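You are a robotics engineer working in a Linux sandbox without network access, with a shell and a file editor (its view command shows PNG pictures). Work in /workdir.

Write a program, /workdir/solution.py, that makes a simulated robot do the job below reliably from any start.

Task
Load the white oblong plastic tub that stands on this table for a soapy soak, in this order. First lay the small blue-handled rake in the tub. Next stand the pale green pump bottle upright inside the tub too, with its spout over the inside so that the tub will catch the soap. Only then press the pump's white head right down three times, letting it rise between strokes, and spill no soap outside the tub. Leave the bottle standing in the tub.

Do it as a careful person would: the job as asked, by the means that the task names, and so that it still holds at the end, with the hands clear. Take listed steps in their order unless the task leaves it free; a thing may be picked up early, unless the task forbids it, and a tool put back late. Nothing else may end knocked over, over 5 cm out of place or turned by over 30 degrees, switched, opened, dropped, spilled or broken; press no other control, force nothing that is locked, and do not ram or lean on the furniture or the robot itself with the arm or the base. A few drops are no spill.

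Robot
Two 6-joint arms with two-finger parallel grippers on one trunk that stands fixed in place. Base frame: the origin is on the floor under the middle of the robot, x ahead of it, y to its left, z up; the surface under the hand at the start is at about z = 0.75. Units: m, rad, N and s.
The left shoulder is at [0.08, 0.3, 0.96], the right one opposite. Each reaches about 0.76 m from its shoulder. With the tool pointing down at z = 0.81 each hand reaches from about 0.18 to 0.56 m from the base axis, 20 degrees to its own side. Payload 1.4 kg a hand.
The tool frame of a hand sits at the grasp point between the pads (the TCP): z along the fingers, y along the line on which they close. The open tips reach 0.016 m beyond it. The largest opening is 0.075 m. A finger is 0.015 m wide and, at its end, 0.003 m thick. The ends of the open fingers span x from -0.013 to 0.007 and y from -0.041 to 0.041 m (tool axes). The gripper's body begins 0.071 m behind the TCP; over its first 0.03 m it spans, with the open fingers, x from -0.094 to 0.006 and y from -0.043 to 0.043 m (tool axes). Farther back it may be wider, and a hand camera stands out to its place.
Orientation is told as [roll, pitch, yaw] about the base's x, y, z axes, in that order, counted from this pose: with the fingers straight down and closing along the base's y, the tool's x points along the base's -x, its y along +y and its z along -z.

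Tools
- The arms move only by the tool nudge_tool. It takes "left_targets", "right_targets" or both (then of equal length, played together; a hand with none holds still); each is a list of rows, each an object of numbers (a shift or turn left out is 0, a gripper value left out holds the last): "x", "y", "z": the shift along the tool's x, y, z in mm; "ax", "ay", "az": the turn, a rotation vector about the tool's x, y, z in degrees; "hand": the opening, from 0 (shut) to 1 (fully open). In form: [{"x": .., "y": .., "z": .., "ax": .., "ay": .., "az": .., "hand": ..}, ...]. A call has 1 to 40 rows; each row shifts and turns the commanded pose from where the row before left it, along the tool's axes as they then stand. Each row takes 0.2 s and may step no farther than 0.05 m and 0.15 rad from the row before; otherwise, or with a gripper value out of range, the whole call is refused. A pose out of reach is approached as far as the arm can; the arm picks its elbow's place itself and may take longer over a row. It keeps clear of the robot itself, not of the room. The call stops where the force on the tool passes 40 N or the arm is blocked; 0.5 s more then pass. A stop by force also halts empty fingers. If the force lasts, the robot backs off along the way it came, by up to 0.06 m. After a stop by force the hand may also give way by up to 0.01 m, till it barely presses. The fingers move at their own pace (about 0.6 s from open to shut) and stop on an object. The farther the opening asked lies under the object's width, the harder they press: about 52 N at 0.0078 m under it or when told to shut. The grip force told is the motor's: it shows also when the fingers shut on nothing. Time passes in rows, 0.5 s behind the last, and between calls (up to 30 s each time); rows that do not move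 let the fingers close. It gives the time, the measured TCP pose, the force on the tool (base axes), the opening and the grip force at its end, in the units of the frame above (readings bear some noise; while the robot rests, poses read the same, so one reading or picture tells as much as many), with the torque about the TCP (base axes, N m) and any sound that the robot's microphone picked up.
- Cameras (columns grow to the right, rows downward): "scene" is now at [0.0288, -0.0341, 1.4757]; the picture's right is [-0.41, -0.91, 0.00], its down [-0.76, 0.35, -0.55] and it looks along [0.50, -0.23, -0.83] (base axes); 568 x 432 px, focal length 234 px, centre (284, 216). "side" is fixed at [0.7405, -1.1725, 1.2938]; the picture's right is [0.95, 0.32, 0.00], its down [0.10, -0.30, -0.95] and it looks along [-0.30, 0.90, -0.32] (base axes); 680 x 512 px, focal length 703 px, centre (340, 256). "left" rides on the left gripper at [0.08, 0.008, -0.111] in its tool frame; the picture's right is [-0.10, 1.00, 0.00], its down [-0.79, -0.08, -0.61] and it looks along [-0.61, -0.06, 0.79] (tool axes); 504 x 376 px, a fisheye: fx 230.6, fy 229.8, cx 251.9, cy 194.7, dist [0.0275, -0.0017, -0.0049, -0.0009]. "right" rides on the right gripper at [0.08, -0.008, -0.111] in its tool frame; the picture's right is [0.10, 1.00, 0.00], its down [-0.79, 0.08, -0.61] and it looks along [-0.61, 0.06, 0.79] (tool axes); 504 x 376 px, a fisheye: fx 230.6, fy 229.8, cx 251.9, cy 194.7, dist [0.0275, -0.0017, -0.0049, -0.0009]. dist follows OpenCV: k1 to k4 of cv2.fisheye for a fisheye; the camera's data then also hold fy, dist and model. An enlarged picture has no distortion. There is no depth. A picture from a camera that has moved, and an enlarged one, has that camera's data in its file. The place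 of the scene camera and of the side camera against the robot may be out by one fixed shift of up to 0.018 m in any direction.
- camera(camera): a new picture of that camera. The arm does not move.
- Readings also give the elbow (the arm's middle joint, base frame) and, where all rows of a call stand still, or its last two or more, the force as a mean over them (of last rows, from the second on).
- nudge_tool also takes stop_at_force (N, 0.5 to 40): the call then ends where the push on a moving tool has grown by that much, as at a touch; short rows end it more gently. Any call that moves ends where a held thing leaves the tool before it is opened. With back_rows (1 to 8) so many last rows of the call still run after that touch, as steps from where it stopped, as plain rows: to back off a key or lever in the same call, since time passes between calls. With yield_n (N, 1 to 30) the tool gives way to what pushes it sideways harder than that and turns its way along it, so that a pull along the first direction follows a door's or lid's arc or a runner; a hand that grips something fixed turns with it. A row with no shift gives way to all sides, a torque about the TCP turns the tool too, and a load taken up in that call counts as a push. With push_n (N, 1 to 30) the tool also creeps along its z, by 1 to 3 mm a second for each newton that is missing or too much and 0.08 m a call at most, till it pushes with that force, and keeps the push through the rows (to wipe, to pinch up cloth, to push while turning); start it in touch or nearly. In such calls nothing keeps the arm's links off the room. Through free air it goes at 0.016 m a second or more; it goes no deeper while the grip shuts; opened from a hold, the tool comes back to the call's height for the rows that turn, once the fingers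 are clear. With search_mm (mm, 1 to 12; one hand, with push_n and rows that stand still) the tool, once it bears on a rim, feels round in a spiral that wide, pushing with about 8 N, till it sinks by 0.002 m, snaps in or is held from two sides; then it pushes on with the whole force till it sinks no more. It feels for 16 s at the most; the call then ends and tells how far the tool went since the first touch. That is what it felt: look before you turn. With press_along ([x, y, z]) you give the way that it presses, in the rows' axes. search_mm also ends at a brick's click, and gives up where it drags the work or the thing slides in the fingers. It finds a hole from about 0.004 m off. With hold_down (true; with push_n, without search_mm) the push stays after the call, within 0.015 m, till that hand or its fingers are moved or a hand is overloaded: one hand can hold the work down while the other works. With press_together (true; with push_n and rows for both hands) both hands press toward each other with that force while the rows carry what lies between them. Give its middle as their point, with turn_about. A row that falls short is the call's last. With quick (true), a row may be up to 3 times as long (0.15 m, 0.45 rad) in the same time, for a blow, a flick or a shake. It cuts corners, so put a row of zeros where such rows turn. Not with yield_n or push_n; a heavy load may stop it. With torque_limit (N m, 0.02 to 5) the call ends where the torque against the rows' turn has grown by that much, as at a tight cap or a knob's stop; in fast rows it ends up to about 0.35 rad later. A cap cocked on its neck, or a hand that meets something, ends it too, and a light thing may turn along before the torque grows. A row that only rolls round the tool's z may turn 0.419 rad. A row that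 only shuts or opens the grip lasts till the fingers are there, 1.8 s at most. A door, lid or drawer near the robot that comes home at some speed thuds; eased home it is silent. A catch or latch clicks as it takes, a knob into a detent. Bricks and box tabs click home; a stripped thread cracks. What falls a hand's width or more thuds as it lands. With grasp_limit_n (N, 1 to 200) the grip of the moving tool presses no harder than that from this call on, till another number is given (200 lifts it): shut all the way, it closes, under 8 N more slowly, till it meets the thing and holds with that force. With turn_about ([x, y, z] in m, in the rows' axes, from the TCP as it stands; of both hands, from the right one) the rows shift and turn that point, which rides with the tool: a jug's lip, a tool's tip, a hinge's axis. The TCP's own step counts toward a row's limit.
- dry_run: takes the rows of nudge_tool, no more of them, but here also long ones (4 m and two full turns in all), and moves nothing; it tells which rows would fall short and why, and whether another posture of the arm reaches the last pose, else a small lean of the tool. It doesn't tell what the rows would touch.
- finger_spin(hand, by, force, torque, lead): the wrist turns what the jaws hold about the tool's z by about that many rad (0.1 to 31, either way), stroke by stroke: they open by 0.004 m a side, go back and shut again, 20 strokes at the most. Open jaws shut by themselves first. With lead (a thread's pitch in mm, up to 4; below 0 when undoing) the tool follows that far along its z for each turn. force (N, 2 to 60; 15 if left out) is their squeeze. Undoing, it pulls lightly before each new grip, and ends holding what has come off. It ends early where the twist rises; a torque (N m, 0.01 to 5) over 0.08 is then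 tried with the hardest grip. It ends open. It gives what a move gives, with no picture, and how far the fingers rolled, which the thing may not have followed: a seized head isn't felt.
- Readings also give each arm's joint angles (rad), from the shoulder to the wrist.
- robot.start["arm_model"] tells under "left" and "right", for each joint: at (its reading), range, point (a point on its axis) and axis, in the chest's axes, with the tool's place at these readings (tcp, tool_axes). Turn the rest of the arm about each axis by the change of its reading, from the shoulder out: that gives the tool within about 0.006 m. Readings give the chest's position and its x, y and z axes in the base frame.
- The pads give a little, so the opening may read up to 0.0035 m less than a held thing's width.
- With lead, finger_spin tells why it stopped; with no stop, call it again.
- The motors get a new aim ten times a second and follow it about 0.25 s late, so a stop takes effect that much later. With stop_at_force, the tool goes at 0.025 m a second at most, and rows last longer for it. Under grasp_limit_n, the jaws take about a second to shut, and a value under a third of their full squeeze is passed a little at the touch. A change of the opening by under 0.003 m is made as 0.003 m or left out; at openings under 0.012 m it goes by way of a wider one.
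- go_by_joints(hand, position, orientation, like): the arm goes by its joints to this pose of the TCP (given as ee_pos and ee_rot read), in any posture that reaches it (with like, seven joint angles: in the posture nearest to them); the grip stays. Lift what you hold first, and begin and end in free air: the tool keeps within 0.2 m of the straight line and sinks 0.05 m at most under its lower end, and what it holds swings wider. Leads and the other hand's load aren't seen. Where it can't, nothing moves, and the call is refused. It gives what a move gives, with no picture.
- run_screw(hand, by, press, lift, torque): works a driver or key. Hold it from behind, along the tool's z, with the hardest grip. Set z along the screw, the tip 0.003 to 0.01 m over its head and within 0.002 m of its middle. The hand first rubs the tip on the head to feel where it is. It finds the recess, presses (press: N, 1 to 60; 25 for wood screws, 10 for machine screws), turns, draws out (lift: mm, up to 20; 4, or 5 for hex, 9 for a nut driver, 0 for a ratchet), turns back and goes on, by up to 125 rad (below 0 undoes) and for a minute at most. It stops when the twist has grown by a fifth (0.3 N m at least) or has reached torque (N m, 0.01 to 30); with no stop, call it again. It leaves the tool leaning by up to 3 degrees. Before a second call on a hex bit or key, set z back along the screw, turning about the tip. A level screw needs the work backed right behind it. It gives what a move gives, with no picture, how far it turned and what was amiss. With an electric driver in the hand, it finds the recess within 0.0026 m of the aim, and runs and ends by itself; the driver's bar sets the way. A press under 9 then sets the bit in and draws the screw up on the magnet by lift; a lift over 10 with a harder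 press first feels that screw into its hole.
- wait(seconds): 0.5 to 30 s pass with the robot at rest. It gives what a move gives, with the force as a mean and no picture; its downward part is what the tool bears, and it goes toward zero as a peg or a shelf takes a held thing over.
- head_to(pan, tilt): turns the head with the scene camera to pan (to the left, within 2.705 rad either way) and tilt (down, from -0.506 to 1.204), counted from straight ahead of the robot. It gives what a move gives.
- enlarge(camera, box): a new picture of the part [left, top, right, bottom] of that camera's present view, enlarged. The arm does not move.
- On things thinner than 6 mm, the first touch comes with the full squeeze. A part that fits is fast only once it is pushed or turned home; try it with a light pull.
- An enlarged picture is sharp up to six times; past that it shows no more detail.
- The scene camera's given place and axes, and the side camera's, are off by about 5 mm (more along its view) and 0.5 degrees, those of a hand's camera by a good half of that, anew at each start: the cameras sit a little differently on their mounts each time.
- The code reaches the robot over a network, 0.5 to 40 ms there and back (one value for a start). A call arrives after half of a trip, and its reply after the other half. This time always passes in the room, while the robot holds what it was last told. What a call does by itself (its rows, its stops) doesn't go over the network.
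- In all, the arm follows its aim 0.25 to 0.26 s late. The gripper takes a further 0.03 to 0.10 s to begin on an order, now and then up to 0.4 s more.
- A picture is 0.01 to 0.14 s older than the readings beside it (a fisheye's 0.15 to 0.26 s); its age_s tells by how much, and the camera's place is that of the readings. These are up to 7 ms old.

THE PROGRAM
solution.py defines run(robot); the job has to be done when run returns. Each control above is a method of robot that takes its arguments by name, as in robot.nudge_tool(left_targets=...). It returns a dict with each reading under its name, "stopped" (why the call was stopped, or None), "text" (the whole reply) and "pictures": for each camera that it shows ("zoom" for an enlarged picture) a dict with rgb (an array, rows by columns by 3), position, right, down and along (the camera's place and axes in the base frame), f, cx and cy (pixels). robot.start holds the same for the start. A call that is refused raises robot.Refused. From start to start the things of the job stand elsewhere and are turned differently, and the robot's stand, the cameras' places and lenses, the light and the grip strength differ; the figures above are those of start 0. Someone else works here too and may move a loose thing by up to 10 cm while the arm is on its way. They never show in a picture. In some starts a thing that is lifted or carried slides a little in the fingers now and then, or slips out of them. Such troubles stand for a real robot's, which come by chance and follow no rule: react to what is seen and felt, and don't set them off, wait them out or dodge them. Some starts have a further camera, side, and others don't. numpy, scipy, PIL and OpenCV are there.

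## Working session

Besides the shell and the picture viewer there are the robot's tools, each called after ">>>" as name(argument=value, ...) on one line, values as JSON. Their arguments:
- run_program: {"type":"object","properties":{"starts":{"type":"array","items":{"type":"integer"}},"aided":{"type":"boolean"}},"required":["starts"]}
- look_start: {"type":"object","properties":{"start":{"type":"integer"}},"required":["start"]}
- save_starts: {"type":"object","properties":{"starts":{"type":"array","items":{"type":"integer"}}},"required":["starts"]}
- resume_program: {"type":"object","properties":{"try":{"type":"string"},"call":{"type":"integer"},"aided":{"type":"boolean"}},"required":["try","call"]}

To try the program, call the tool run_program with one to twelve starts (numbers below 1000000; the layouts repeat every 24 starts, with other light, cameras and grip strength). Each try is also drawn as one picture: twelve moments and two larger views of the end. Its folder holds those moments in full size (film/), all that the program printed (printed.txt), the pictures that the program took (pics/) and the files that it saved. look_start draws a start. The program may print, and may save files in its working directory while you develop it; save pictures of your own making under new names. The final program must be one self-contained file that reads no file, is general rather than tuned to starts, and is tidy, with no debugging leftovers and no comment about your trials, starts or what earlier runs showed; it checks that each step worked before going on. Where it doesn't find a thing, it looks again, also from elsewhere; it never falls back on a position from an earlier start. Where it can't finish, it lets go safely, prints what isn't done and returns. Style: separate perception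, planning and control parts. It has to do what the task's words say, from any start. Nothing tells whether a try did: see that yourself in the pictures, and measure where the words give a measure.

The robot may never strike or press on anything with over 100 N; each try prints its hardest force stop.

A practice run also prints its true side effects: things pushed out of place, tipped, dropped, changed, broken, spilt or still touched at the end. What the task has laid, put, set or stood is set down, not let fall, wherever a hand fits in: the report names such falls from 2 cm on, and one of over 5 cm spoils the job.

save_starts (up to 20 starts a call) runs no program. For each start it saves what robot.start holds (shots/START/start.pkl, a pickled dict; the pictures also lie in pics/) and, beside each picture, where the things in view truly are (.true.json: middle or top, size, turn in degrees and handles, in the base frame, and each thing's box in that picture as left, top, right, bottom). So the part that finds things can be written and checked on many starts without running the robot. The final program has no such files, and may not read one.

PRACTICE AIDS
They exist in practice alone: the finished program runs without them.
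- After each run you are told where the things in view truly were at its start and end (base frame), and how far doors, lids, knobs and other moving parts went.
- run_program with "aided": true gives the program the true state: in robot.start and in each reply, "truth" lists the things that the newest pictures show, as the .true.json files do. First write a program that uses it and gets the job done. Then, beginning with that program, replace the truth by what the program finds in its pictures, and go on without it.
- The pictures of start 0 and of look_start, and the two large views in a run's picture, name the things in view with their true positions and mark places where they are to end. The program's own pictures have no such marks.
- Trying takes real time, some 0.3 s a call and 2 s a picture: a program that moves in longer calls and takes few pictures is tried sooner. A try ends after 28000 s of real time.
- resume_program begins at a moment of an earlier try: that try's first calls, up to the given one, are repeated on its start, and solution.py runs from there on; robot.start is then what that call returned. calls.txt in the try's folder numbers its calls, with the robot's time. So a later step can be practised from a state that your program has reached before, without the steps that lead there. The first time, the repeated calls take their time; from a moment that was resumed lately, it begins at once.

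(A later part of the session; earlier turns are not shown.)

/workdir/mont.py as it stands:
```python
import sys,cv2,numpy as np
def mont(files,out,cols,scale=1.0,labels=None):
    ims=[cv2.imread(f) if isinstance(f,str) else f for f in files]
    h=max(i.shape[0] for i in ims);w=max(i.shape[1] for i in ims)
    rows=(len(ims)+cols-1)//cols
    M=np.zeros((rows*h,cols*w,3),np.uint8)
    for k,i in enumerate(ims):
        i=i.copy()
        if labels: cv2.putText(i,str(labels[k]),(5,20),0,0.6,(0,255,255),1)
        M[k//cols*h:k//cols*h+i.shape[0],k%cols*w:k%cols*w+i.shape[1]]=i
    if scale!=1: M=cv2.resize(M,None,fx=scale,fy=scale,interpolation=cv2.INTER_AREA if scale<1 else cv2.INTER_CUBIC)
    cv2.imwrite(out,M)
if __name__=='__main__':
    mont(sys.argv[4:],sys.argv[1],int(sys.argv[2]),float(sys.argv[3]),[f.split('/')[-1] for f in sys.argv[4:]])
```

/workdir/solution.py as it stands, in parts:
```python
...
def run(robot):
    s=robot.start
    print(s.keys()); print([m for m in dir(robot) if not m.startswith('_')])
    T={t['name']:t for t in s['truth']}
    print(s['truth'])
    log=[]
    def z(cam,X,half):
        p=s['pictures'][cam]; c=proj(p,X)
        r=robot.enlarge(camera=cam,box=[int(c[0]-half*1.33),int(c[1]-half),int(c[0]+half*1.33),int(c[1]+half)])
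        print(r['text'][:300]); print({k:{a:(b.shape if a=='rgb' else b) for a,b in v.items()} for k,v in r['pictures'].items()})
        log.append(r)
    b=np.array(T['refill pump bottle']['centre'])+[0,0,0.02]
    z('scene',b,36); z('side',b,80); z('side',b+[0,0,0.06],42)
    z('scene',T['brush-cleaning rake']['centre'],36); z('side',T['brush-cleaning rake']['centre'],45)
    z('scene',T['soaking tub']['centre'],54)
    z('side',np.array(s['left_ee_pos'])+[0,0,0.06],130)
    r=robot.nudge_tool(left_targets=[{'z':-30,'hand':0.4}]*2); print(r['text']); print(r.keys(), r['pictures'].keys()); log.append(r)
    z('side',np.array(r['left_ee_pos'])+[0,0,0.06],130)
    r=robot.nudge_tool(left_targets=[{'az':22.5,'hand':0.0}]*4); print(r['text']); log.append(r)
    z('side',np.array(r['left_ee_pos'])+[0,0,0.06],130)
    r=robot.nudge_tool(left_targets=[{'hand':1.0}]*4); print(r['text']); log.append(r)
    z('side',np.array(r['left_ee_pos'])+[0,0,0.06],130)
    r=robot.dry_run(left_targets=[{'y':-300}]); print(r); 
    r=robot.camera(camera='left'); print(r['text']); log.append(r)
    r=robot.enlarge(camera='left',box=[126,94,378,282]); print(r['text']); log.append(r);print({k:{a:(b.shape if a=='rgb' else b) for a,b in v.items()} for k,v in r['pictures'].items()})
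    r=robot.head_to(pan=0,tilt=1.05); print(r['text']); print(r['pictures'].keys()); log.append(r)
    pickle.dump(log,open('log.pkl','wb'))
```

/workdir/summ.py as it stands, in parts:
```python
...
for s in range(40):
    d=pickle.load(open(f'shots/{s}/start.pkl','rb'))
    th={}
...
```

```bash
cd /workdir; python3 - <<'E'
s=open('solution.py').read()
s=s.replace("        r=robot.enlarge(camera=cam","        H,W=p['rgb'].shape[:2]; c=np.clip(c,[half*1.33+1,half+1],[W-half*1.33-1,H-half-1])\n        r=robot.enlarge(camera=cam",1)
s=s.replace("print(r['text'][:300]); print({k:{a:(b.shape if a=='rgb' else b) for a,b in v.items()} for k,v in r['pictures'].items()})\n        log","pass\n        log",1).replace("    print(s['truth'])\n","")
open('solution.py','w').write(s)
E
ls runs/003_start1 runs/003_start1/pics; cat runs/003_start1/calls.txt
```

```text
runs/003_start1:
calls.txt
film
film.png
pics
printed.txt
solution.py

runs/003_start1/pics:
000_left.json
000_left.png
000_right.json
000_right.png
000_scene.json
000_scene.png
000_side.json
000_side.png
001_zoom.json
001_zoom.png
002_zoom.json
002_zoom.png
003_zoom.json
003_zoom.png
004_zoom.json
004_zoom.png
005_zoom.json
005_zoom.png
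006_zoom.json
006_zoom.png
1 0.1 s enlarge
2 0.1 s enlarge
3 0.1 s enlarge
4 0.1 s enlarge
5 0.1 s enlarge
6 0.2 s enlarge
```

>>> run_program(starts=[1], aided=true)

```text
start 1: the program ran to its end; ended at 6 s after 17 calls; force stops 0; side effects: none; picture: runs/004_start1/film.png
truly, at the start (base frame, m): brush-cleaning rake middle [0.366, 0.2, 0.757], turned -24.0 degrees; soaking tub top [0.442, -0.165, 0.753], turned -124.0 degrees; refill pump bottle middle [0.489, 0.057, 0.813], turned 173.0 degrees; refill bottle's pump middle [0.49, 0.068, 0.909], slid to -0.0 (shut 0.0, open 0.013); soaking tub middle [0.442, -0.165, 0.787], turned -124.0 degrees; sponge middle [0.6, 0.4, 0.766]; old toothbrush middle [0.61, 0.165, 0.758], turned -10.0 degrees; lilac hairbrush middle [0.656, 0.31, 0.764], turned 3.0 degrees; top left table drawer middle [0.456, 0.436, 0.619], slid to 0.0 (shut 0.0, open 0.344); top right table drawer middle [0.456, -0.444, 0.619], slid to 0.0 (shut 0.0, open 0.344); mint hairbrush middle [0.726, -0.348, 0.764], turned 6.0 degrees; plastic cup middle [0.755, 0.4, 0.8], turned -90.0 degrees; flat hair tangle middle [0.767, -0.345, 0.782]; centre table drawer middle [0.456, -0.005, 0.618], slid to 0.0 (shut 0.0, open 0.344); pink hairbrush middle [0.729, -0.468, 0.764], turned -5.0 degrees; hair dryer plug middle [0.628, 0.625, 0.791], turned -90.0 degrees
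truly, at the end (base frame, m): brush-cleaning rake middle [0.366, 0.2, 0.757], turned -24.0 degrees; soaking tub top [0.442, -0.165, 0.753], turned -124.0 degrees; refill pump bottle middle [0.489, 0.057, 0.813], turned 173.0 degrees; refill bottle's pump middle [0.49, 0.068, 0.909], slid to -0.0 (shut 0.0, open 0.013); soaking tub middle [0.442, -0.165, 0.787], turned -124.0 degrees; sponge middle [0.6, 0.4, 0.766]; top right table drawer middle [0.456, -0.444, 0.619], slid to 0.0 (shut 0.0, open 0.344); old toothbrush middle [0.61, 0.165, 0.758], turned -10.0 degrees; lilac hairbrush middle [0.656, 0.31, 0.764], turned 3.0 degrees; top left table drawer middle [0.456, 0.436, 0.619], slid to 0.0 (shut 0.0, open 0.344); mint hairbrush middle [0.726, -0.348, 0.764], turned 6.0 degrees; flat hair tangle middle [0.767, -0.345, 0.782]; plastic cup middle [0.755, 0.4, 0.8], turned -90.0 degrees; centre table drawer middle [0.456, -0.005, 0.618], slid to 0.0 (shut 0.0, open 0.344); pink hairbrush middle [0.729, -0.468, 0.764], turned -5.0 degrees; hair dryer plug middle [0.628, 0.625, 0.791], turned -90.0 degrees
truly, parts that move: refill bottle's pump slides from 0 (shut) to 13 (open) mm: -0 at the start, -0 to -0 on the way, -0 at the end; top left table drawer slides from 0 (shut) to 344 (open) mm: 0 at the start, 0 to 0 on the way, 0 at the end; top right table drawer slides from 0 (shut) to 344 (open) mm: 0 at the start, 0 to 0 on the way, 0 at the end; centre table drawer slides from 0 (shut) to 344 (open) mm: 0 at the start, 0 to 0 on the way, 0 at the end
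, 0.165, 0.758], 'size': [0.19, 0.015, 0.017], 'yaw': -10.0, 'tilt': 0, 'foot_top_z': [0.75, 0.767], 'handles': [[0.573, 0.171, 0.754]]}, {'name': 'lilac hairbrush', 'centre': [0.656, 0.31, 0.764], 'size': [0.224, 0.048, 0.029], 'yaw': 3.0, 'tilt': 0, 'foot_top_z': [0.75, 0.779]}, {'name': 'top left table drawer', 'centre': [0.456, 0.436, 0.619], 'handles': [[0.258, 0.437, 0.659]], 'moves': 'slides', 'axis': [-1.0, 0.0, 0.0], 'now': 0.0, 'shut_open': [0.0, 0.344]}, {'name': 'mint hairbrush', 'centre': [0.726, -0.348, 0.764], 'size': [0.224, 0.048, 0.029], 'yaw': 6.0, 'tilt': 0, 'foot_top_z': [0.75, 0.779]}, {'name': 'flat hair tangle', 'centre': [0.767, -0.345, 0.782], 'corners': [[0.769, -0.359, 0.78], [0.769, -0.334, 0.782], [0.763, -0.332, 0.781], [0.764, -0.359, 0.779]], 'top_z': 0.786}, {'name': 'plastic cup', 'centre': [0.755, 0.4, 0.8], 'size': [0.074, 0.072, 0.1], 'yaw': -90.0, 'tilt': 0, 'foot_top_z': [0.75, 0.85]}, {'name': 'centre table drawer', 'centre': [0.456, -0.005, 0.618], 'handles': [[0.258, -0.005, 0.659]], 'moves': 'slides', 'axis': [-1.0, 0.0, 0.0], 'now': 0.0, 'shut_open': [0.0, 0.344]}, {'name': 'pink hairbrush', 'centre': [0.729, -0.468, 0.764], 'size': [0.224, 0.048, 0.029], 'yaw': -5.0, 'tilt': 0, 'foot_top_z': [0.75, 0.779]}, {'name': 'hair dryer plug', 'centre': [0.628, 0.625, 0.791], 'size': [0.036, 0.04, 0.041], 'yaw': -90.0, 'tilt': 0, 'foot_top_z': [0.77, 0.811]}], 'pictures': {}}
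taken
1.69 times; it has an f, cx and cy of its own
{'zoom': {'position': array([0.4065, 0.3825, 1.0558]), 'right': array([ 0.996 , -0.0893, -0.0043]), 'down': array([-0.0683, -0.7921,  0.6066]), 'along': array([-0.0576, -0.6039, -0.795 ]), 'f': 389.9, 'cx': 251.5, 'cy': 266.8, 'age_s': 0.203, 'rgb': (504, 504, 3)}}
time_s: 6.1
left_ee_pos: [0.3983, 0.3037, 0.9437]
left_ee_rot: [-0.004, 0.007, -1.564]
left_wrist_force: [2.2, 0.3, 0.9]
left_torque: [-0.01, 0.02, 0.01]
left_finger_gap: 0.075
left_finger_force: 0.0
left_joint angles: [0.12, 0.276, 0.0, 1.656, 1.215, 1.578, -1.442]
left_elbow: [0.1511, 0.2887, 1.2139]
right_ee_pos: [0.397, -0.303, 0.8844]
right_ee_rot: [-0.007, 0.0, 0.0]
right_wrist_force: [-0.6, 0.9, 0.0]
right_torque: [0.0, 0.01, -0.04]
right_finger_gap: 0.075
right_finger_force: 0.0
right_joint angles: [-0.005, 0.468, 0.0, 1.628, 1.045, 1.578, -0.005]
right_elbow: [0.199, -0.3008, 1.1958]
chest position: [0.0001, -0.0, 0.9599]
chest axes: [[1.0, 0.0, 0.0], [0.0, 1.0, 0.0], [0.0, 0.0, 1.0]]
head pan, tilt: [0.0, 1.051]
dict_keys([])
```

```bash
cd /workdir; ls runs/004_start1 runs/004_start1/pics; grep -v "^{'st" runs/004_start1/printed.txt | cut -c1-400 | head -64; grep "^{'st" runs/004_start1/printed.txt | cut -c1-600; cat runs/004_start1/calls.txt; python3 mont.py v/a.png 3 1 runs/004_start1/pics/00[1-6]_zoom.png; python3 mont.py v/b.png 3 1 $(ls runs/004_start1/pics/*.png | tail -n +11)
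```

```text
runs/004_start1:
calls.txt
film
film.png
log.pkl
pics
printed.txt
solution.py

runs/004_start1/pics:
000_left.json
000_left.png
000_right.json
000_right.png
000_scene.json
000_scene.png
000_side.json
000_side.png
001_zoom.json
001_zoom.png
002_zoom.json
002_zoom.png
003_zoom.json
003_zoom.png
004_zoom.json
004_zoom.png
005_zoom.json
005_zoom.png
006_zoom.json
006_zoom.png
007_zoom.json
007_zoom.png
009_zoom.json
009_zoom.png
011_zoom.json
011_zoom.png
013_zoom.json
013_zoom.png
015_left.json
015_left.png
016_zoom.json
016_zoom.png
dict_keys(['stopped', 'text', 'time_s', 'left_ee_pos', 'left_ee_rot', 'left_wrist_force', 'left_torque', 'left_finger_gap', 'left_finger_force', 'left_joint angles', 'left_elbow', 'right_ee_pos', 'right_ee_rot', 'right_wrist_force', 'right_torque', 'right_finger_gap', 'right_finger_force', 'right_joint angles', 'right_elbow', 'chest position', 'chest axes', 'head pan, tilt', 'truth', 'pictures', '
['Refused', 'start']
time_s: 1.6
left_ee_pos: [0.3966, 0.3034, 0.9393]
left_ee_rot: [0.007, 0.009, 0.002]
left_wrist_force: [0.1, -0.2, -1.7]
left_torque: [-0.01, -0.04, 0.01]
left_finger_gap: 0.03
left_finger_force: 0.0
left_joint angles: [-0.007, 0.435, 0.0, 1.456, 1.26, 1.578, -0.005]
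left_elbow: [0.1909, 0.301, 1.1993]
right_ee_pos: [0.397, -0.303, 0.8844]
right_ee_rot: [-0.007, 0.0, 0.0]
right_wrist_force: [0.1, -0.8, -0.6]
right_torque: [-0.01, 0.0, -0.02]
right_finger_gap: 0.075
right_finger_force: 0.2
right_joint angles: [-0.005, 0.468, 0.0, 1.628, 1.045, 1.578, -0.005]
right_elbow: [0.199, -0.3008, 1.1958]
left joints allow a turn about the tool's z of: [2.094, -2.094]
chest position: [0.0001, -0.0, 0.9599]
chest axes: [[1.0, 0.0, 0.0], [0.0, 1.0, 0.0], [0.0, 0.0, 1.0]]
head pan, tilt: [-0.07, 0.934]
dict_keys(['stopped', 'text', 'time_s', 'left_ee_pos', 'left_ee_rot', 'left_wrist_force', 'left_torque', 'left_finger_gap', 'left_finger_force', 'left_joint angles', 'left_elbow', 'right_ee_pos', 'right_ee_rot', 'right_wrist_force', 'right_torque', 'right_finger_gap', 'right_finger_force', 'right_joint angles', 'right_elbow', "left joints allow a turn about the tool's z of", 'chest position', 'che
time_s: 3.0
left_ee_pos: [0.3983, 0.3041, 0.9437]
left_ee_rot: [-0.003, 0.007, -1.561]
left_wrist_force: [0.1, 0.8, 0.1]
left_torque: [-0.06, -0.01, 0.02]
left_finger_gap: 0.0
left_finger_force: 43.5
left_joint angles: [0.12, 0.276, 0.0, 1.656, 1.215, 1.578, -1.44]
left_elbow: [0.1511, 0.2887, 1.2139]
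right_ee_pos: [0.397, -0.3029, 0.8844]
right_ee_rot: [-0.007, 0.0, 0.0]
right_wrist_force: [0.3, -0.4, -0.2]
right_torque: [0.02, 0.05, 0.0]
right_finger_gap: 0.075
right_finger_force: 0.0
right_joint angles: [-0.005, 0.468, 0.0, 1.628, 1.045, 1.578, -0.005]
right_elbow: [0.199, -0.3008, 1.1958]
left joints allow a turn about the tool's z of: [0.524, -3.665]
chest position: [0.0001, -0.0, 0.9599]
chest axes: [[1.0, 0.0, 0.0], [0.0, 1.0, 0.0], [0.0, 0.0, 1.0]]
head pan, tilt: [-0.07, 0.934]
time_s: 4.9
left_ee_pos: [0.3983, 0.3038, 0.9437]
left_ee_rot: [-0.003, 0.007, -1.562]
left_wrist_force: [3.3, -0.6, 0.8]
left_mean force: [3.3, 0.03, 0.68]
left_torque: [0.02, 0.02, 0.04]
left_finger_gap: 0.075
left_finger_force: 0.1
left_joint angles: [0.12, 0.276, 0.0, 1.656, 1.215, 1.578, -1.442]
left_elbow: [0.1511, 0.2887, 1.2139]
right_ee_pos: [0.397, -0.303, 0.8844]
right_ee_rot: [-0.007, 0.0, 0.0]
right_wrist_force: [0.4, -0.5, -0.6]
right_mean force: [-0.15, -0.24, 0.02]
right_torque: [0.01, -0.04, 0.0]
right_finger_gap: 0.075
right_finger_force: 0.1
right_joint angles: [-0.005, 0.468, 0.0, 1.628, 1.045, 1.578, -0.005]
right_elbow: [0.199, -0.3008, 1.1958]
{'stopped': None, 'text': "left hand would fall short: row 1 (row 1: the arm would meet the robot's body; short by 0.082 m and 0.0 rad; no clear posture reaches the last pose from here)", 'left hand would fall short': "row 1 (row 1: the arm would meet the robot's body; short by 0.082 m and 0.0 rad; no clear posture reaches the last pose from here)", 'truth': [{'name': 'brush-cleaning rake', 'centre': [0.366, 0.2, 0.757], 'size': [0.122, 0.038, 0.014], 'yaw': -24.0, 'tilt': 0, 'foot_top_z': [0.75, 0.764]}, {'name': 'soaking tub', 'top': [0.442, -0.165, 0.753], 'size': [0.25, 0.13], 'yaw': -124.
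1 0.1 s enlarge
2 0.1 s enlarge
3 0.1 s enlarge
4 0.1 s enlarge
5 0.1 s enlarge
6 0.2 s enlarge
7 0.2 s enlarge
8 1.6 s nudge_tool
9 1.6 s enlarge
10 3.0 s nudge_tool
11 3.0 s enlarge
12 4.9 s nudge_tool
13 4.9 s enlarge
14 5.0 s dry_run
15 5.0 s camera
16 5.0 s enlarge
17 6.1 s head_to
```

View /workdir/v/a.png

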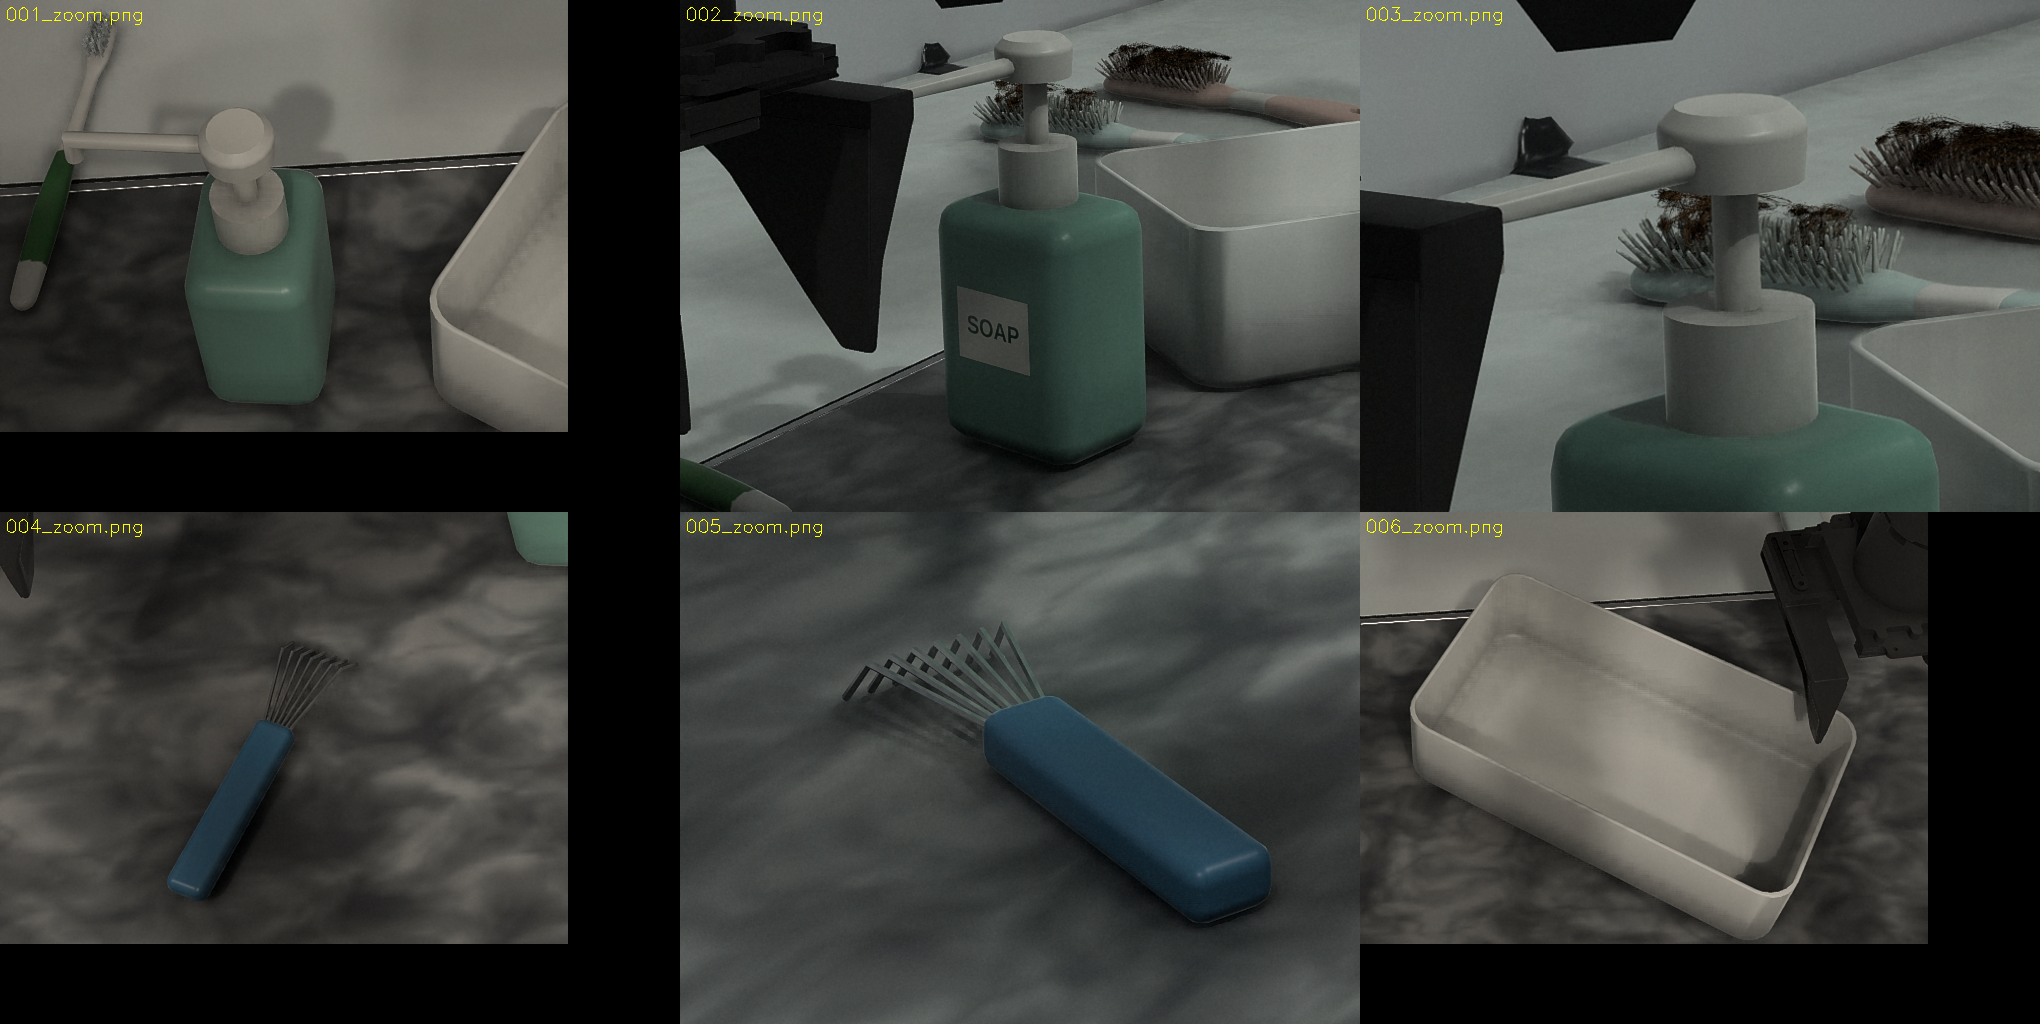

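View /workdir/v/b.png

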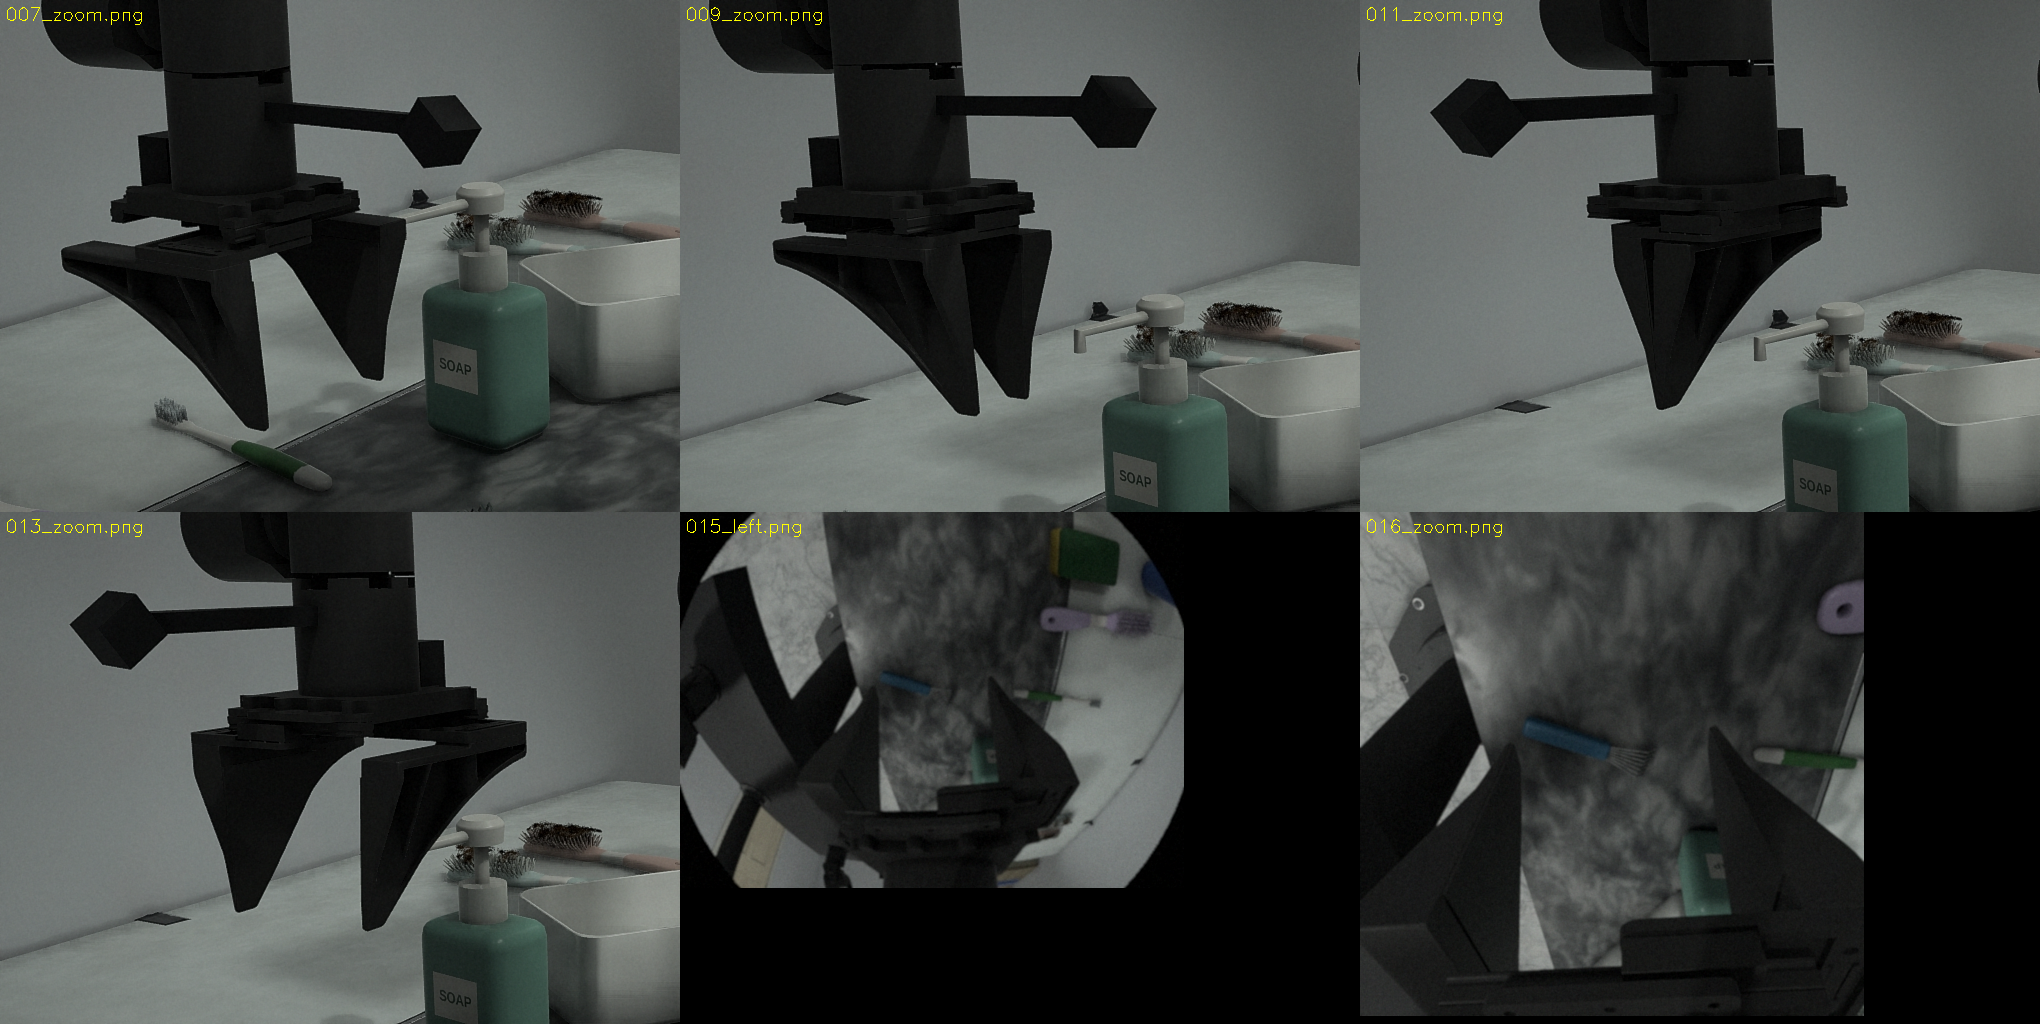

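```bash
cd /workdir; mkdir -p src; cat > tools.py <<'E'
import json,cv2,numpy as np,pickle,glob,os
from mont import mont
def loadpic(f):
    p=json.load(open(f.replace('.png','.json')))
    p={k:(np.array(v) if isinstance(v,list) else v) for k,v in p.items()}
    p['rgb']=cv2.imread(f)[:,:,::-1].copy()
    return p
def gam(im,g=0.6):
    return (255*(im/255.0)**g).astype(np.uint8)
E
python3 - <<'E'
from tools import *
import numpy as np
ims=[]
for n,box in (('002',(230,10,490,480)),('003',(130,70,600,480)),('009',(370,270,570,420))):
    p=loadpic(f'runs/004_start1/pics/{n}_zoom.png')
    X=np.array([0.489,0.057,0.86]);d=(X-p['position'])@p['along'];print(n,p['f'],d,d/p['f']*1000,'mm/px', p['position'],p['cx'],p['cy'])
    im=gam(p['rgb'][box[1]:box[3],box[0]:box[2],::-1]);s=2 if n!='009' else 4
    im=cv2.resize(im,None,fx=s,fy=s,interpolation=cv2.INTER_CUBIC)
    for x in range((box[0]+19)//20*20,box[2],20): cv2.line(im,((x-box[0])*s,0),((x-box[0])*s,8),(0,255,255)); cv2.putText(im,str(x),((x-box[0])*s-12,20),0,0.35,(0,255,255))
    for y in range((box[1]+19)//20*20,box[3],20): cv2.line(im,(0,(y-box[1])*s),(8,(y-box[1])*s),(0,255,255)); cv2.putText(im,str(y),(10,(y-box[1])*s+4),0,0.35,(0,255,255))
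    ims.append(im)
H=max(i.shape[0] for i in ims)
cv2.imwrite('v/a.png',np.hstack([np.pad(i,((0,H-i.shape[0]),(0,0),(0,0))) for i in ims]))
d=pickle.load(open('shots/0/start.pkl','rb'))
for s in (0,1,5):
  d=pickle.load(open(f'shots/{s}/start.pkl','rb'))
  for h in ('left','right'):
    m=d['arm_model'][h];P=np.array(m['point']);A=np.array(m['axis']);R=np.array(m['tool_axes'])
    # intersection of J5 and J6
    M=np.stack([A[5],-A[6]],1);t=np.linalg.lstsq(M,P[6]-P[5],rcond=None)[0];W=P[5]+t[0]*A[5]
    print(h,np.linalg.norm(P[3]-P[1]),np.linalg.norm(P[4]-P[3]),R@(W-P[4]),R@(np.array(m['tcp'])-W),R@A[6],R@A[5],m['at'])
    u=P[3]-P[1];f=P[4]-P[3];w=W-P[4]
    e=lambda v:np.arctan2(v[2],np.hypot(v[0],v[1])*np.sign(v[0]))
    print('   offs',np.pi/2-e(u)-m['at'][1],e(u)-e(f)-m['at'][3],e(f)-e(w)-m['at'][4])
for s in range(0,40,3):
  d=pickle.load(open(f'shots/{s}/start.pkl','rb'));print(s,{k:(v['f'],v['rgb'].shape[:2],v['cx'],v['cy']) for k,v in d['pictures'].items()},d['pictures']['left']['dist'],d['pictures']['scene']['position'])
E
```

```text
002 2245.5 0.9246450300000001 0.4117769004676019 mm/px [-0.0676  0.7657  1.1122] 657.7 48.5
003 4287.1 0.9246450300000001 0.21568077021762963 mm/px [-0.0676  0.7657  1.1122] 952.6 128.0
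009 1385.1 0.9246450300000001 0.6675655403941955 mm/px [-0.0676  0.7657  1.1122] 667.9 305.2
left 0.26399124985499045 0.25221167696996105 [-2.63738737e-05 -3.94719013e-04  7.40712246e-02] [4.39706539e-02 2.99590131e-05 1.66247715e-01] [ 4.29100000e-05 -4.47700000e-05 -1.00004961e+00] [-9.9997308e-01  5.0241800e-03  7.0850000e-05] [0.00524, 0.46461, 0.0, 1.62769, 1.04493, 1.57621, -0.00506]
   offs 6.105410516438203e-05 -0.24032733050946953 0.2399695382794098
right 0.26399367416663605 0.25227150057031805 [6.68831050e-05 3.77333647e-04 7.39999638e-02] [4.39236569e-02 9.55463534e-05 1.66301936e-01] [-2.6950000e-05  7.2650000e-05  1.0000485e+00] [9.9996536e-01 5.9170300e-03 3.4450000e-05] [0.00541, 0.4681, 0.0, 1.62787, 1.04318, 1.57743, -0.00593]
   offs -4.0925326542817775e-05 -0.2402484529822515 0.24061276340968418
left 0.26399100363459355 0.25221270784795913 [-6.59558164e-05 -5.06438697e-04  7.40358364e-02] [ 4.40597558e-02 -3.40013029e-05  1.66223684e-01] [ 7.2600000e-06  6.3800000e-06 -1.0000772e+00] [-1.00004027e+00  4.43894000e-03 -6.37000000e-05] [-0.00541, 0.46478, 0.0, 1.62752, 1.04353, 1.57743, -0.00436]
   offs -0.00011080650488143329 -0.24015665070808878 0.23933498989295177
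right 0.2639481199023778 0.25227054921254677 [5.64768756e-05 4.33509312e-04 7.40843601e-02] [4.39475031e-02 6.07606877e-05 1.66239480e-01] [6.2000000e-07 4.0000000e-08 1.0000386e+00] [ 9.9999972e-01  4.4975200e-03 -2.7280000e-05] [-0.00436, 0.46775, 0.0, 1.62839, 1.0458, 1.57708, -0.00454]
   offs -3.244302777416497e-05 -0.24042583089074854 0.2413243591323302
left 0.26399208321462975 0.2522810535890478 [-1.49736101e-05 -6.81704777e-04  7.40442899e-02] [4.40283736e-02 4.09247769e-05 1.66280470e-01] [-8.4410000e-05  1.0280000e-05 -9.9991589e-01] [-1.00004955e+00  4.05544000e-03 -4.83300000e-05] [-0.00576, 0.46653, 0.0, 1.62525, 1.04336, 1.57952, -0.00401]
   offs -0.00016492791171363042 -0.24007335173093214 0.24017619158506398
right 0.26399232943401973 0.2522416698327221 [-1.38012017e-05 -6.46455363e-04  7.40631050e-02] [4.40197212e-02 2.35353630e-05 1.66272375e-01] [-1.84000000e-05 -3.91000000e-06  1.00006689e+00] [ 9.9999421e-01  5.9872000e-03 -7.0400000e-05] [-0.00367, 0.4674, 0.0, 1.62822, 1.04441, 1.56277, -0.00611]
   offs -0.00019133735098447735 -0.24012648216912225 0.2398583825334697
0 {'scene': (234.2, (432, 568), 284.0, 216.0), 'right': (230.6, (376, 504), 251.9, 194.7), 'left': (230.6, (376, 504), 251.9, 194.7), 'side': (703.4, (512, 680), 340.0, 256.0)} [ 0.0275 -0.0017 -0.0049 -0.0009] [ 0.0288 -0.0341  1.4757]
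3 {'scene': (259.1, (432, 568), 284.0, 216.0), 'right': (230.6, (376, 504), 251.9, 194.7), 'left': (230.6, (376, 504), 251.9, 194.7), 'side': (606.4, (512, 680), 340.0, 256.0)} [ 0.0275 -0.0017 -0.0049 -0.0009] [0.035  0.007  1.4746]
6 {'scene': (250.4, (432, 568), 284.0, 216.0), 'right': (230.6, (376, 504), 251.9, 194.7), 'left': (230.6, (376, 504), 251.9, 194.7), 'side': (517.5, (512, 680), 340.0, 256.0)} [ 0.0275 -0.0017 -0.0049 -0.0009] [ 0.0323 -0.0053  1.4719]
9 {'scene': (239.9, (432, 568), 284.0, 216.0), 'right': (230.6, (376, 504), 251.9, 194.7), 'left': (230.6, (376, 504), 251.9, 194.7), 'side': (663.0, (512, 680), 340.0, 256.0)} [ 0.0275 -0.0017 -0.0049 -0.0009] [ 0.0164 -0.0273  1.4633]
12 {'scene': (213.2, (432, 568), 284.0, 216.0), 'right': (230.6, (376, 504), 251.9, 194.7), 'left': (230.6, (376, 504), 251.9, 194.7), 'side': (683.5, (512, 680), 340.0, 256.0)} [ 0.0275 -0.0017 -0.0049 -0.0009] [0.0274 0.0113 1.4681]
15 {'scene': (213.8, (432, 568), 284.0, 216.0), 'right': (230.6, (376, 504), 251.9, 194.7), 'left': (230.6, (376, 504), 251.9, 194.7), 'side': (526.0, (512, 680), 340.0, 256.0)} [ 0.0275 -0.0017 -0.0049 -0.0009] [0.0414 0.0201 1.484 ]
18 {'scene': (277.5, (432, 568), 284.0, 216.0), 'right': (230.6, (376, 504), 251.9, 194.7), 'left': (230.6, (376, 504), 251.9, 194.7), 'side': (703.4, (512, 680), 340.0, 256.0)} [ 0.0275 -0.0017 -0.0049 -0.0009] [0.0333 0.0162 1.4742]
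21 {'scene': (219.1, (432, 568), 284.0, 216.0), 'right': (230.6, (376, 504), 251.9, 194.7), 'left': (230.6, (376, 504), 251.9, 194.7), 'side': (703.4, (512, 680), 340.0, 256.0)} [ 0.0275 -0.0017 -0.0049 -0.0009] [ 0.03   -0.0061  1.4698]
24 {'scene': (250.2, (432, 568), 284.0, 216.0), 'right': (230.6, (376, 504), 251.9, 194.7), 'left': (230.6, (376, 504), 251.9, 194.7), 'side': (703.4, (512, 680), 340.0, 256.0)} [ 0.0275 -0.0017 -0.0049 -0.0009] [ 0.0223 -0.014   1.4644]
27 {'scene': (243.8, (432, 568), 284.0, 216.0), 'right': (230.6, (376, 504), 251.9, 194.7), 'left': (230.6, (376, 504), 251.9, 194.7), 'side': (624.2, (512, 680), 340.0, 256.0)} [ 0.0275 -0.0017 -0.0049 -0.0009] [ 0.0195 -0.0074  1.4615]
30 {'scene': (220.4, (432, 568), 284.0, 216.0), 'right': (230.6, (376, 504), 251.9, 194.7), 'left': (230.6, (376, 504), 251.9, 194.7), 'side': (579.5, (512, 680), 340.0, 256.0)} [ 0.0275 -0.0017 -0.0049 -0.0009] [ 3.3800e-02 -2.0000e-04  1.4732e+00]
33 {'scene': (279.3, (432, 568), 284.0, 216.0), 'right': (230.6, (376, 504), 251.9, 194.7), 'left': (230.6, (376, 504), 251.9, 194.7), 'side': (703.4, (512, 680), 340.0, 256.0)} [ 0.0275 -0.0017 -0.0049 -0.0009] [2.7500e-02 1.2000e-03 1.4675e+00]
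36 {'scene': (264.3, (432, 568), 284.0, 216.0), 'right': (230.6, (376, 504), 251.9, 194.7), 'left': (230.6, (376, 504), 251.9, 194.7), 'side': (703.4, (512, 680), 340.0, 256.0)} [ 0.0275 -0.0017 -0.0049 -0.0009] [ 0.0229 -0.0138  1.4649]
39 {'scene': (227.4, (432, 568), 284.0, 216.0), 'right': (230.6, (376, 504), 251.9, 194.7), 'left': (230.6, (376, 504), 251.9, 194.7), 'side': (702.9, (512, 680), 340.0, 256.0)} [ 0.0275 -0.0017 -0.0049 -0.0009] [0.0221 0.0033 1.4633]
```

View /workdir/v/a.png

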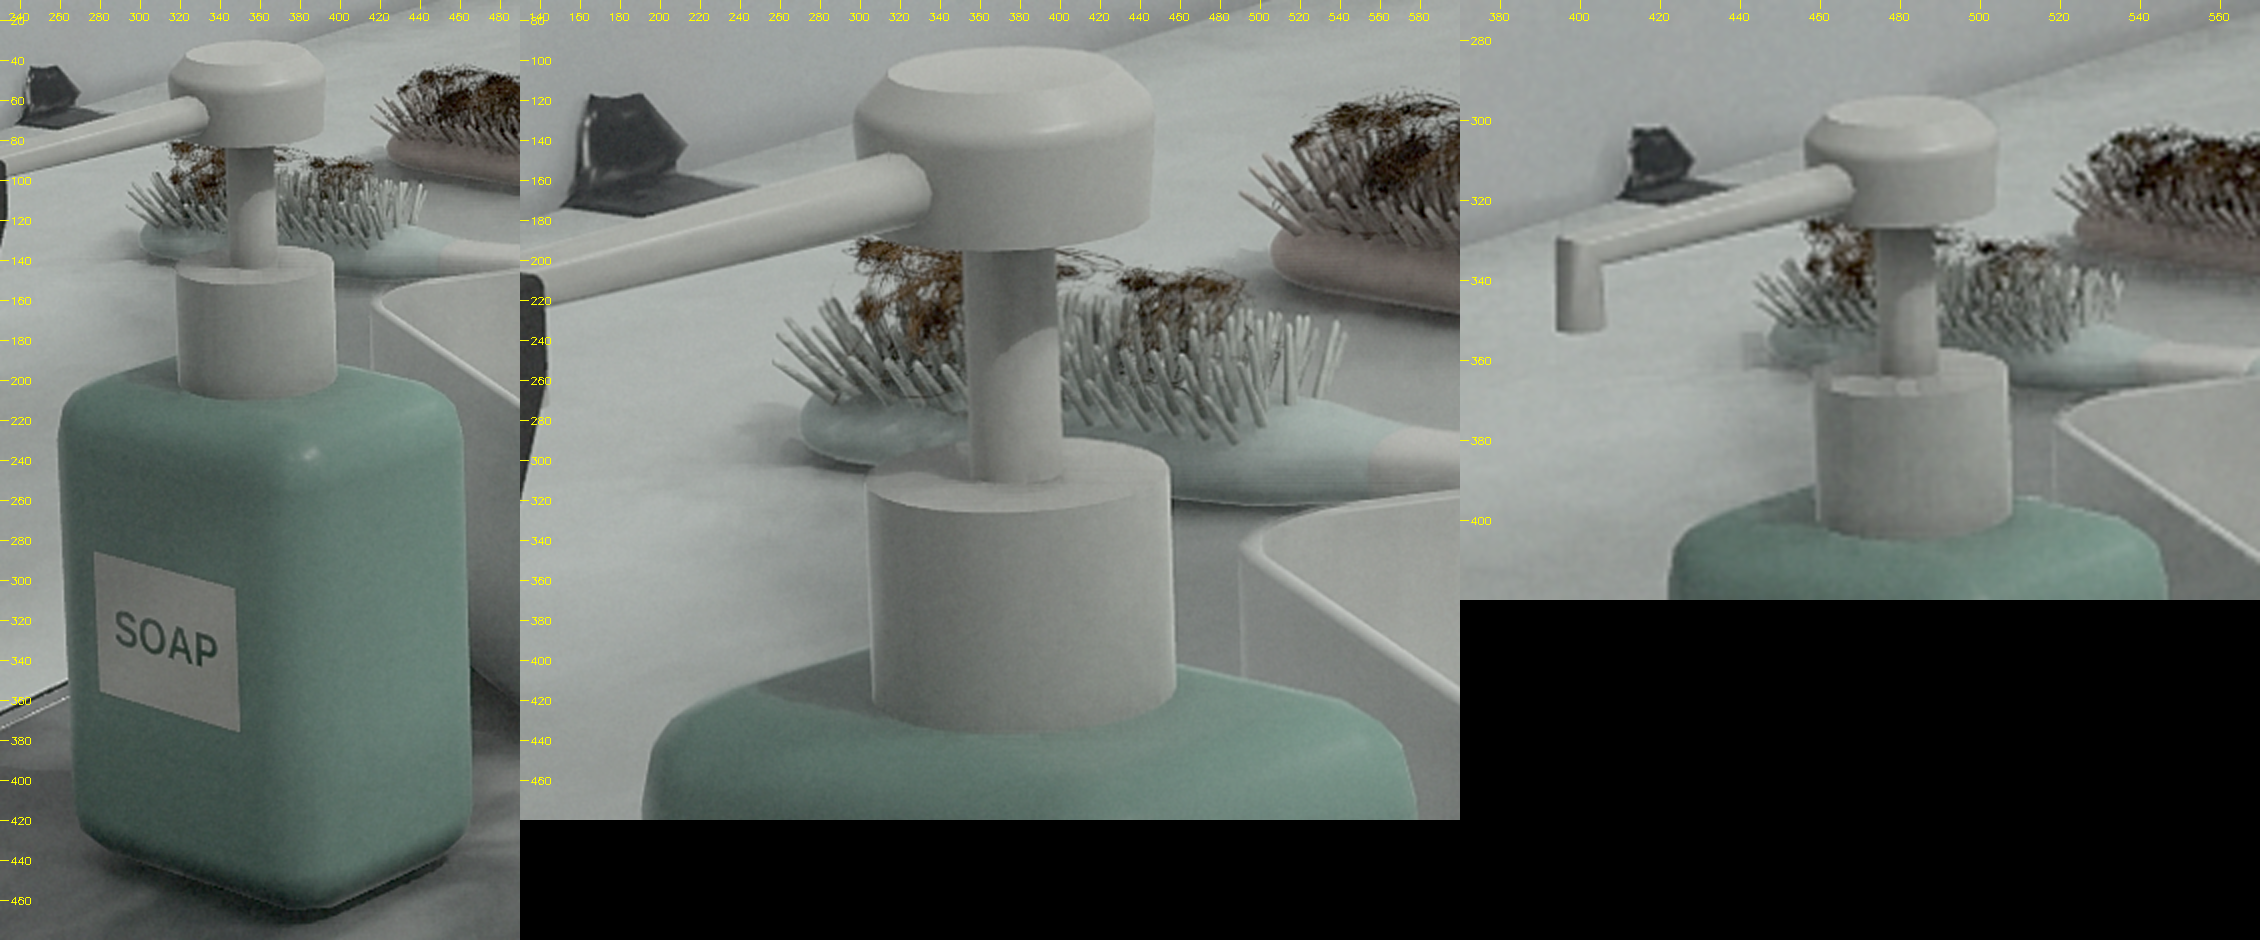

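```bash
cd /workdir; cat > src/base0.py <<'E'
import numpy as np, cv2, pickle
from scipy.spatial.transform import Rotation
DOWN=np.diag([-1.0,1.0,-1.0])
def rz(a): return Rotation.from_rotvec([0,0,a]).as_matrix()
def tool_rot(heading,lean):
    return rz(heading)@Rotation.from_rotvec([0,-lean,0]).as_matrix()@DOWN
def pose_of(r,side):
    return np.array(r[side+'_ee_pos']),Rotation.from_euler('xyz',r[side+'_ee_rot']).as_matrix()@DOWN
class Bot:
    def __init__(s,robot):
        s.robot=robot;s.r=robot.start;s.log=[]
        s.cmd={h:pose_of(s.r,h) for h in('left','right')}
    def pose(s,h): return pose_of(s.r,h)
    def rows(s,h,p,R,step=0.03,turn=0.12,hand=None,n=None):
        p0,R0=s.cmd[h]
        rv=Rotation.from_matrix(R0.T@R).as_rotvec()
        n=n or int(max(1,np.ceil(np.linalg.norm(p-p0)/step),np.ceil(np.linalg.norm(rv)/turn)))
        out=[];Rc=R0
        for i in range(n):
            d=Rc.T@(p-p0)/n*1000;a=np.degrees(rv/n)
            row=dict(x=d[0],y=d[1],z=d[2],ax=a[0],ay=a[1],az=a[2])
            if hand is not None: row['hand']=hand
            out.append({k:float(v) for k,v in row.items()});Rc=Rc@Rotation.from_rotvec(rv/n).as_matrix()
        s.cmd[h]=(np.array(p,float),R)
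        return out
    def go(s,h,p,R,step=0.03,turn=0.12,hand=None,n=None,**kw):
        p=np.array(p,float)
        s.r=s.robot.nudge_tool(**{h+'_targets':s.rows(h,p,R,step,turn,hand,n)},**kw)
        q,Q=s.pose(h)
        print(h,'go',p.round(3),'err',((q-p)*1000).round(1),np.degrees(Rotation.from_matrix(Q@R.T).as_rotvec()).round(1),'F',s.r[h+'_wrist_force'],'gap',s.r[h+'_finger_gap'],s.r[h+'_finger_force'],s.r['stopped'],s.r['time_s'])
        return s.r
    def snap(s,cam,tag=''):
        r=s.robot.camera(camera=cam);s.log.append(dict(tag=tag,cam=cam,pic=r['pictures'][cam],read={k:v for k,v in s.r.items() if k not in('pictures','text')},truth=r.get('truth')));return r
    def zoom(s,cam,X,half,tag=''):
        p=s.views[cam];d=np.array(X)-p['position']
        c=np.array([p['cx']+p['f']*d@p['right']/(d@p['along']),p['cy']+p['f']*d@p['down']/(d@p['along'])])
        H,W=p['rgb'].shape[:2]; c=np.clip(c,[half*1.33+1,half+1],[W-half*1.33-1,H-half-1])
        r=s.robot.enlarge(camera=cam,box=[int(c[0]-half*1.33),int(c[1]-half),int(c[0]+half*1.33),int(c[1]+half)])
        s.log.append(dict(tag=tag,cam=cam+'zoom',pic=r['pictures']['zoom'],read={k:v for k,v in s.r.items() if k not in('pictures','text')},truth=r.get('truth')));return r
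    def save(s): pickle.dump(s.log,open('log.pkl','wb'))
E
cat > src/exp1.py <<'E'
def run(robot):
    b=Bot(robot);T={t['name']:t for t in robot.start['truth']}
    b.views=dict(robot.start['pictures'])
    tub=np.array(T['soaking tub']['centre']);bot=np.array(T['refill pump bottle']['centre']);rake=np.array(T['brush-cleaning rake']['centre'])
    try:
        b.snap('left','start');b.snap('right','start')
        for h,sg in(('left',1),('right',-1)):
            b.go(h,[0.38,0.3*sg,0.98],tool_rot(0,0.2)); b.go(h,[0.28,0.52*sg,0.98],tool_rot(0.8*sg,0.2))
        b.r=robot.head_to(pan=0,tilt=1.05)
        b.views['scene']=b.snap('scene','full')['pictures']['scene']
        b.zoom('scene',[0.42,0.22,0.75],75,'mapL');b.zoom('scene',[0.42,-0.15,0.75],75,'mapR')
        b.zoom('scene',bot+[0,0,0.03],40,'bottle');b.zoom('scene',rake,36,'rake');b.zoom('scene',tub,55,'tub')
        for h,sg in(('left',1),('right',-1)):
            b.go(h,[0.36,0.3*sg,1.0],tool_rot(0,0.3))
            for (p,hd,ln) in [((0.36,0.25,0.97),0,0),((0.36,0.25,0.88),0,0),((0.36,0.25,0.88),-1.4,0),((0.36,0.25,0.88),1.4,0),((0.36,0.25,0.97),0,0.6),((0.36,0.1,0.97),-0.6,0.0),((0.42,0.05,0.98),-0.6,0.4),((0.45,-0.05,0.98),-0.7,0.6),((0.42,-0.1,0.98),-0.8,0.8),((0.40,0.0,0.98),0.4,0.3),((0.36,0.05,0.98),-1.8,0.3)]:
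                p=np.array(p)*[1,sg,1]
                if h=='right': p[2]=max(p[2],0.9)
                b.go(h,p,tool_rot(hd*sg,ln));b.snap(h,'pose')
            b.go(h,[0.36,0.3*sg,1.0],tool_rot(0,0.3))
            if h=='left' and 'side' in b.views:
                c=b.views['side']['position'];P=np.array([0.38,0.3,0.95]);a=np.arctan2(*(c-P)[1::-1])
                for da in(-np.pi/2,0,np.pi/2,np.pi,-np.pi):
                    hd=(a+da+np.pi)%(2*np.pi)-np.pi
                    if abs(hd)<2.05 and da!=np.pi:
                        for g in(1.0,0.0):
                            b.go(h,P,tool_rot(hd,0),hand=g);b.go(h,P,tool_rot(hd,0),hand=g,n=3);b.zoom('side',P+[0,0,0.06],130,'grip')
                b.go(h,P,tool_rot(0,0),hand=1.0)
            b.go(h,[0.28,0.52*sg,0.98],tool_rot(0.8*sg,0.2))
    finally: b.save()
E
cat src/base0.py src/exp1.py > solution.py
```

```text
(no output)
```

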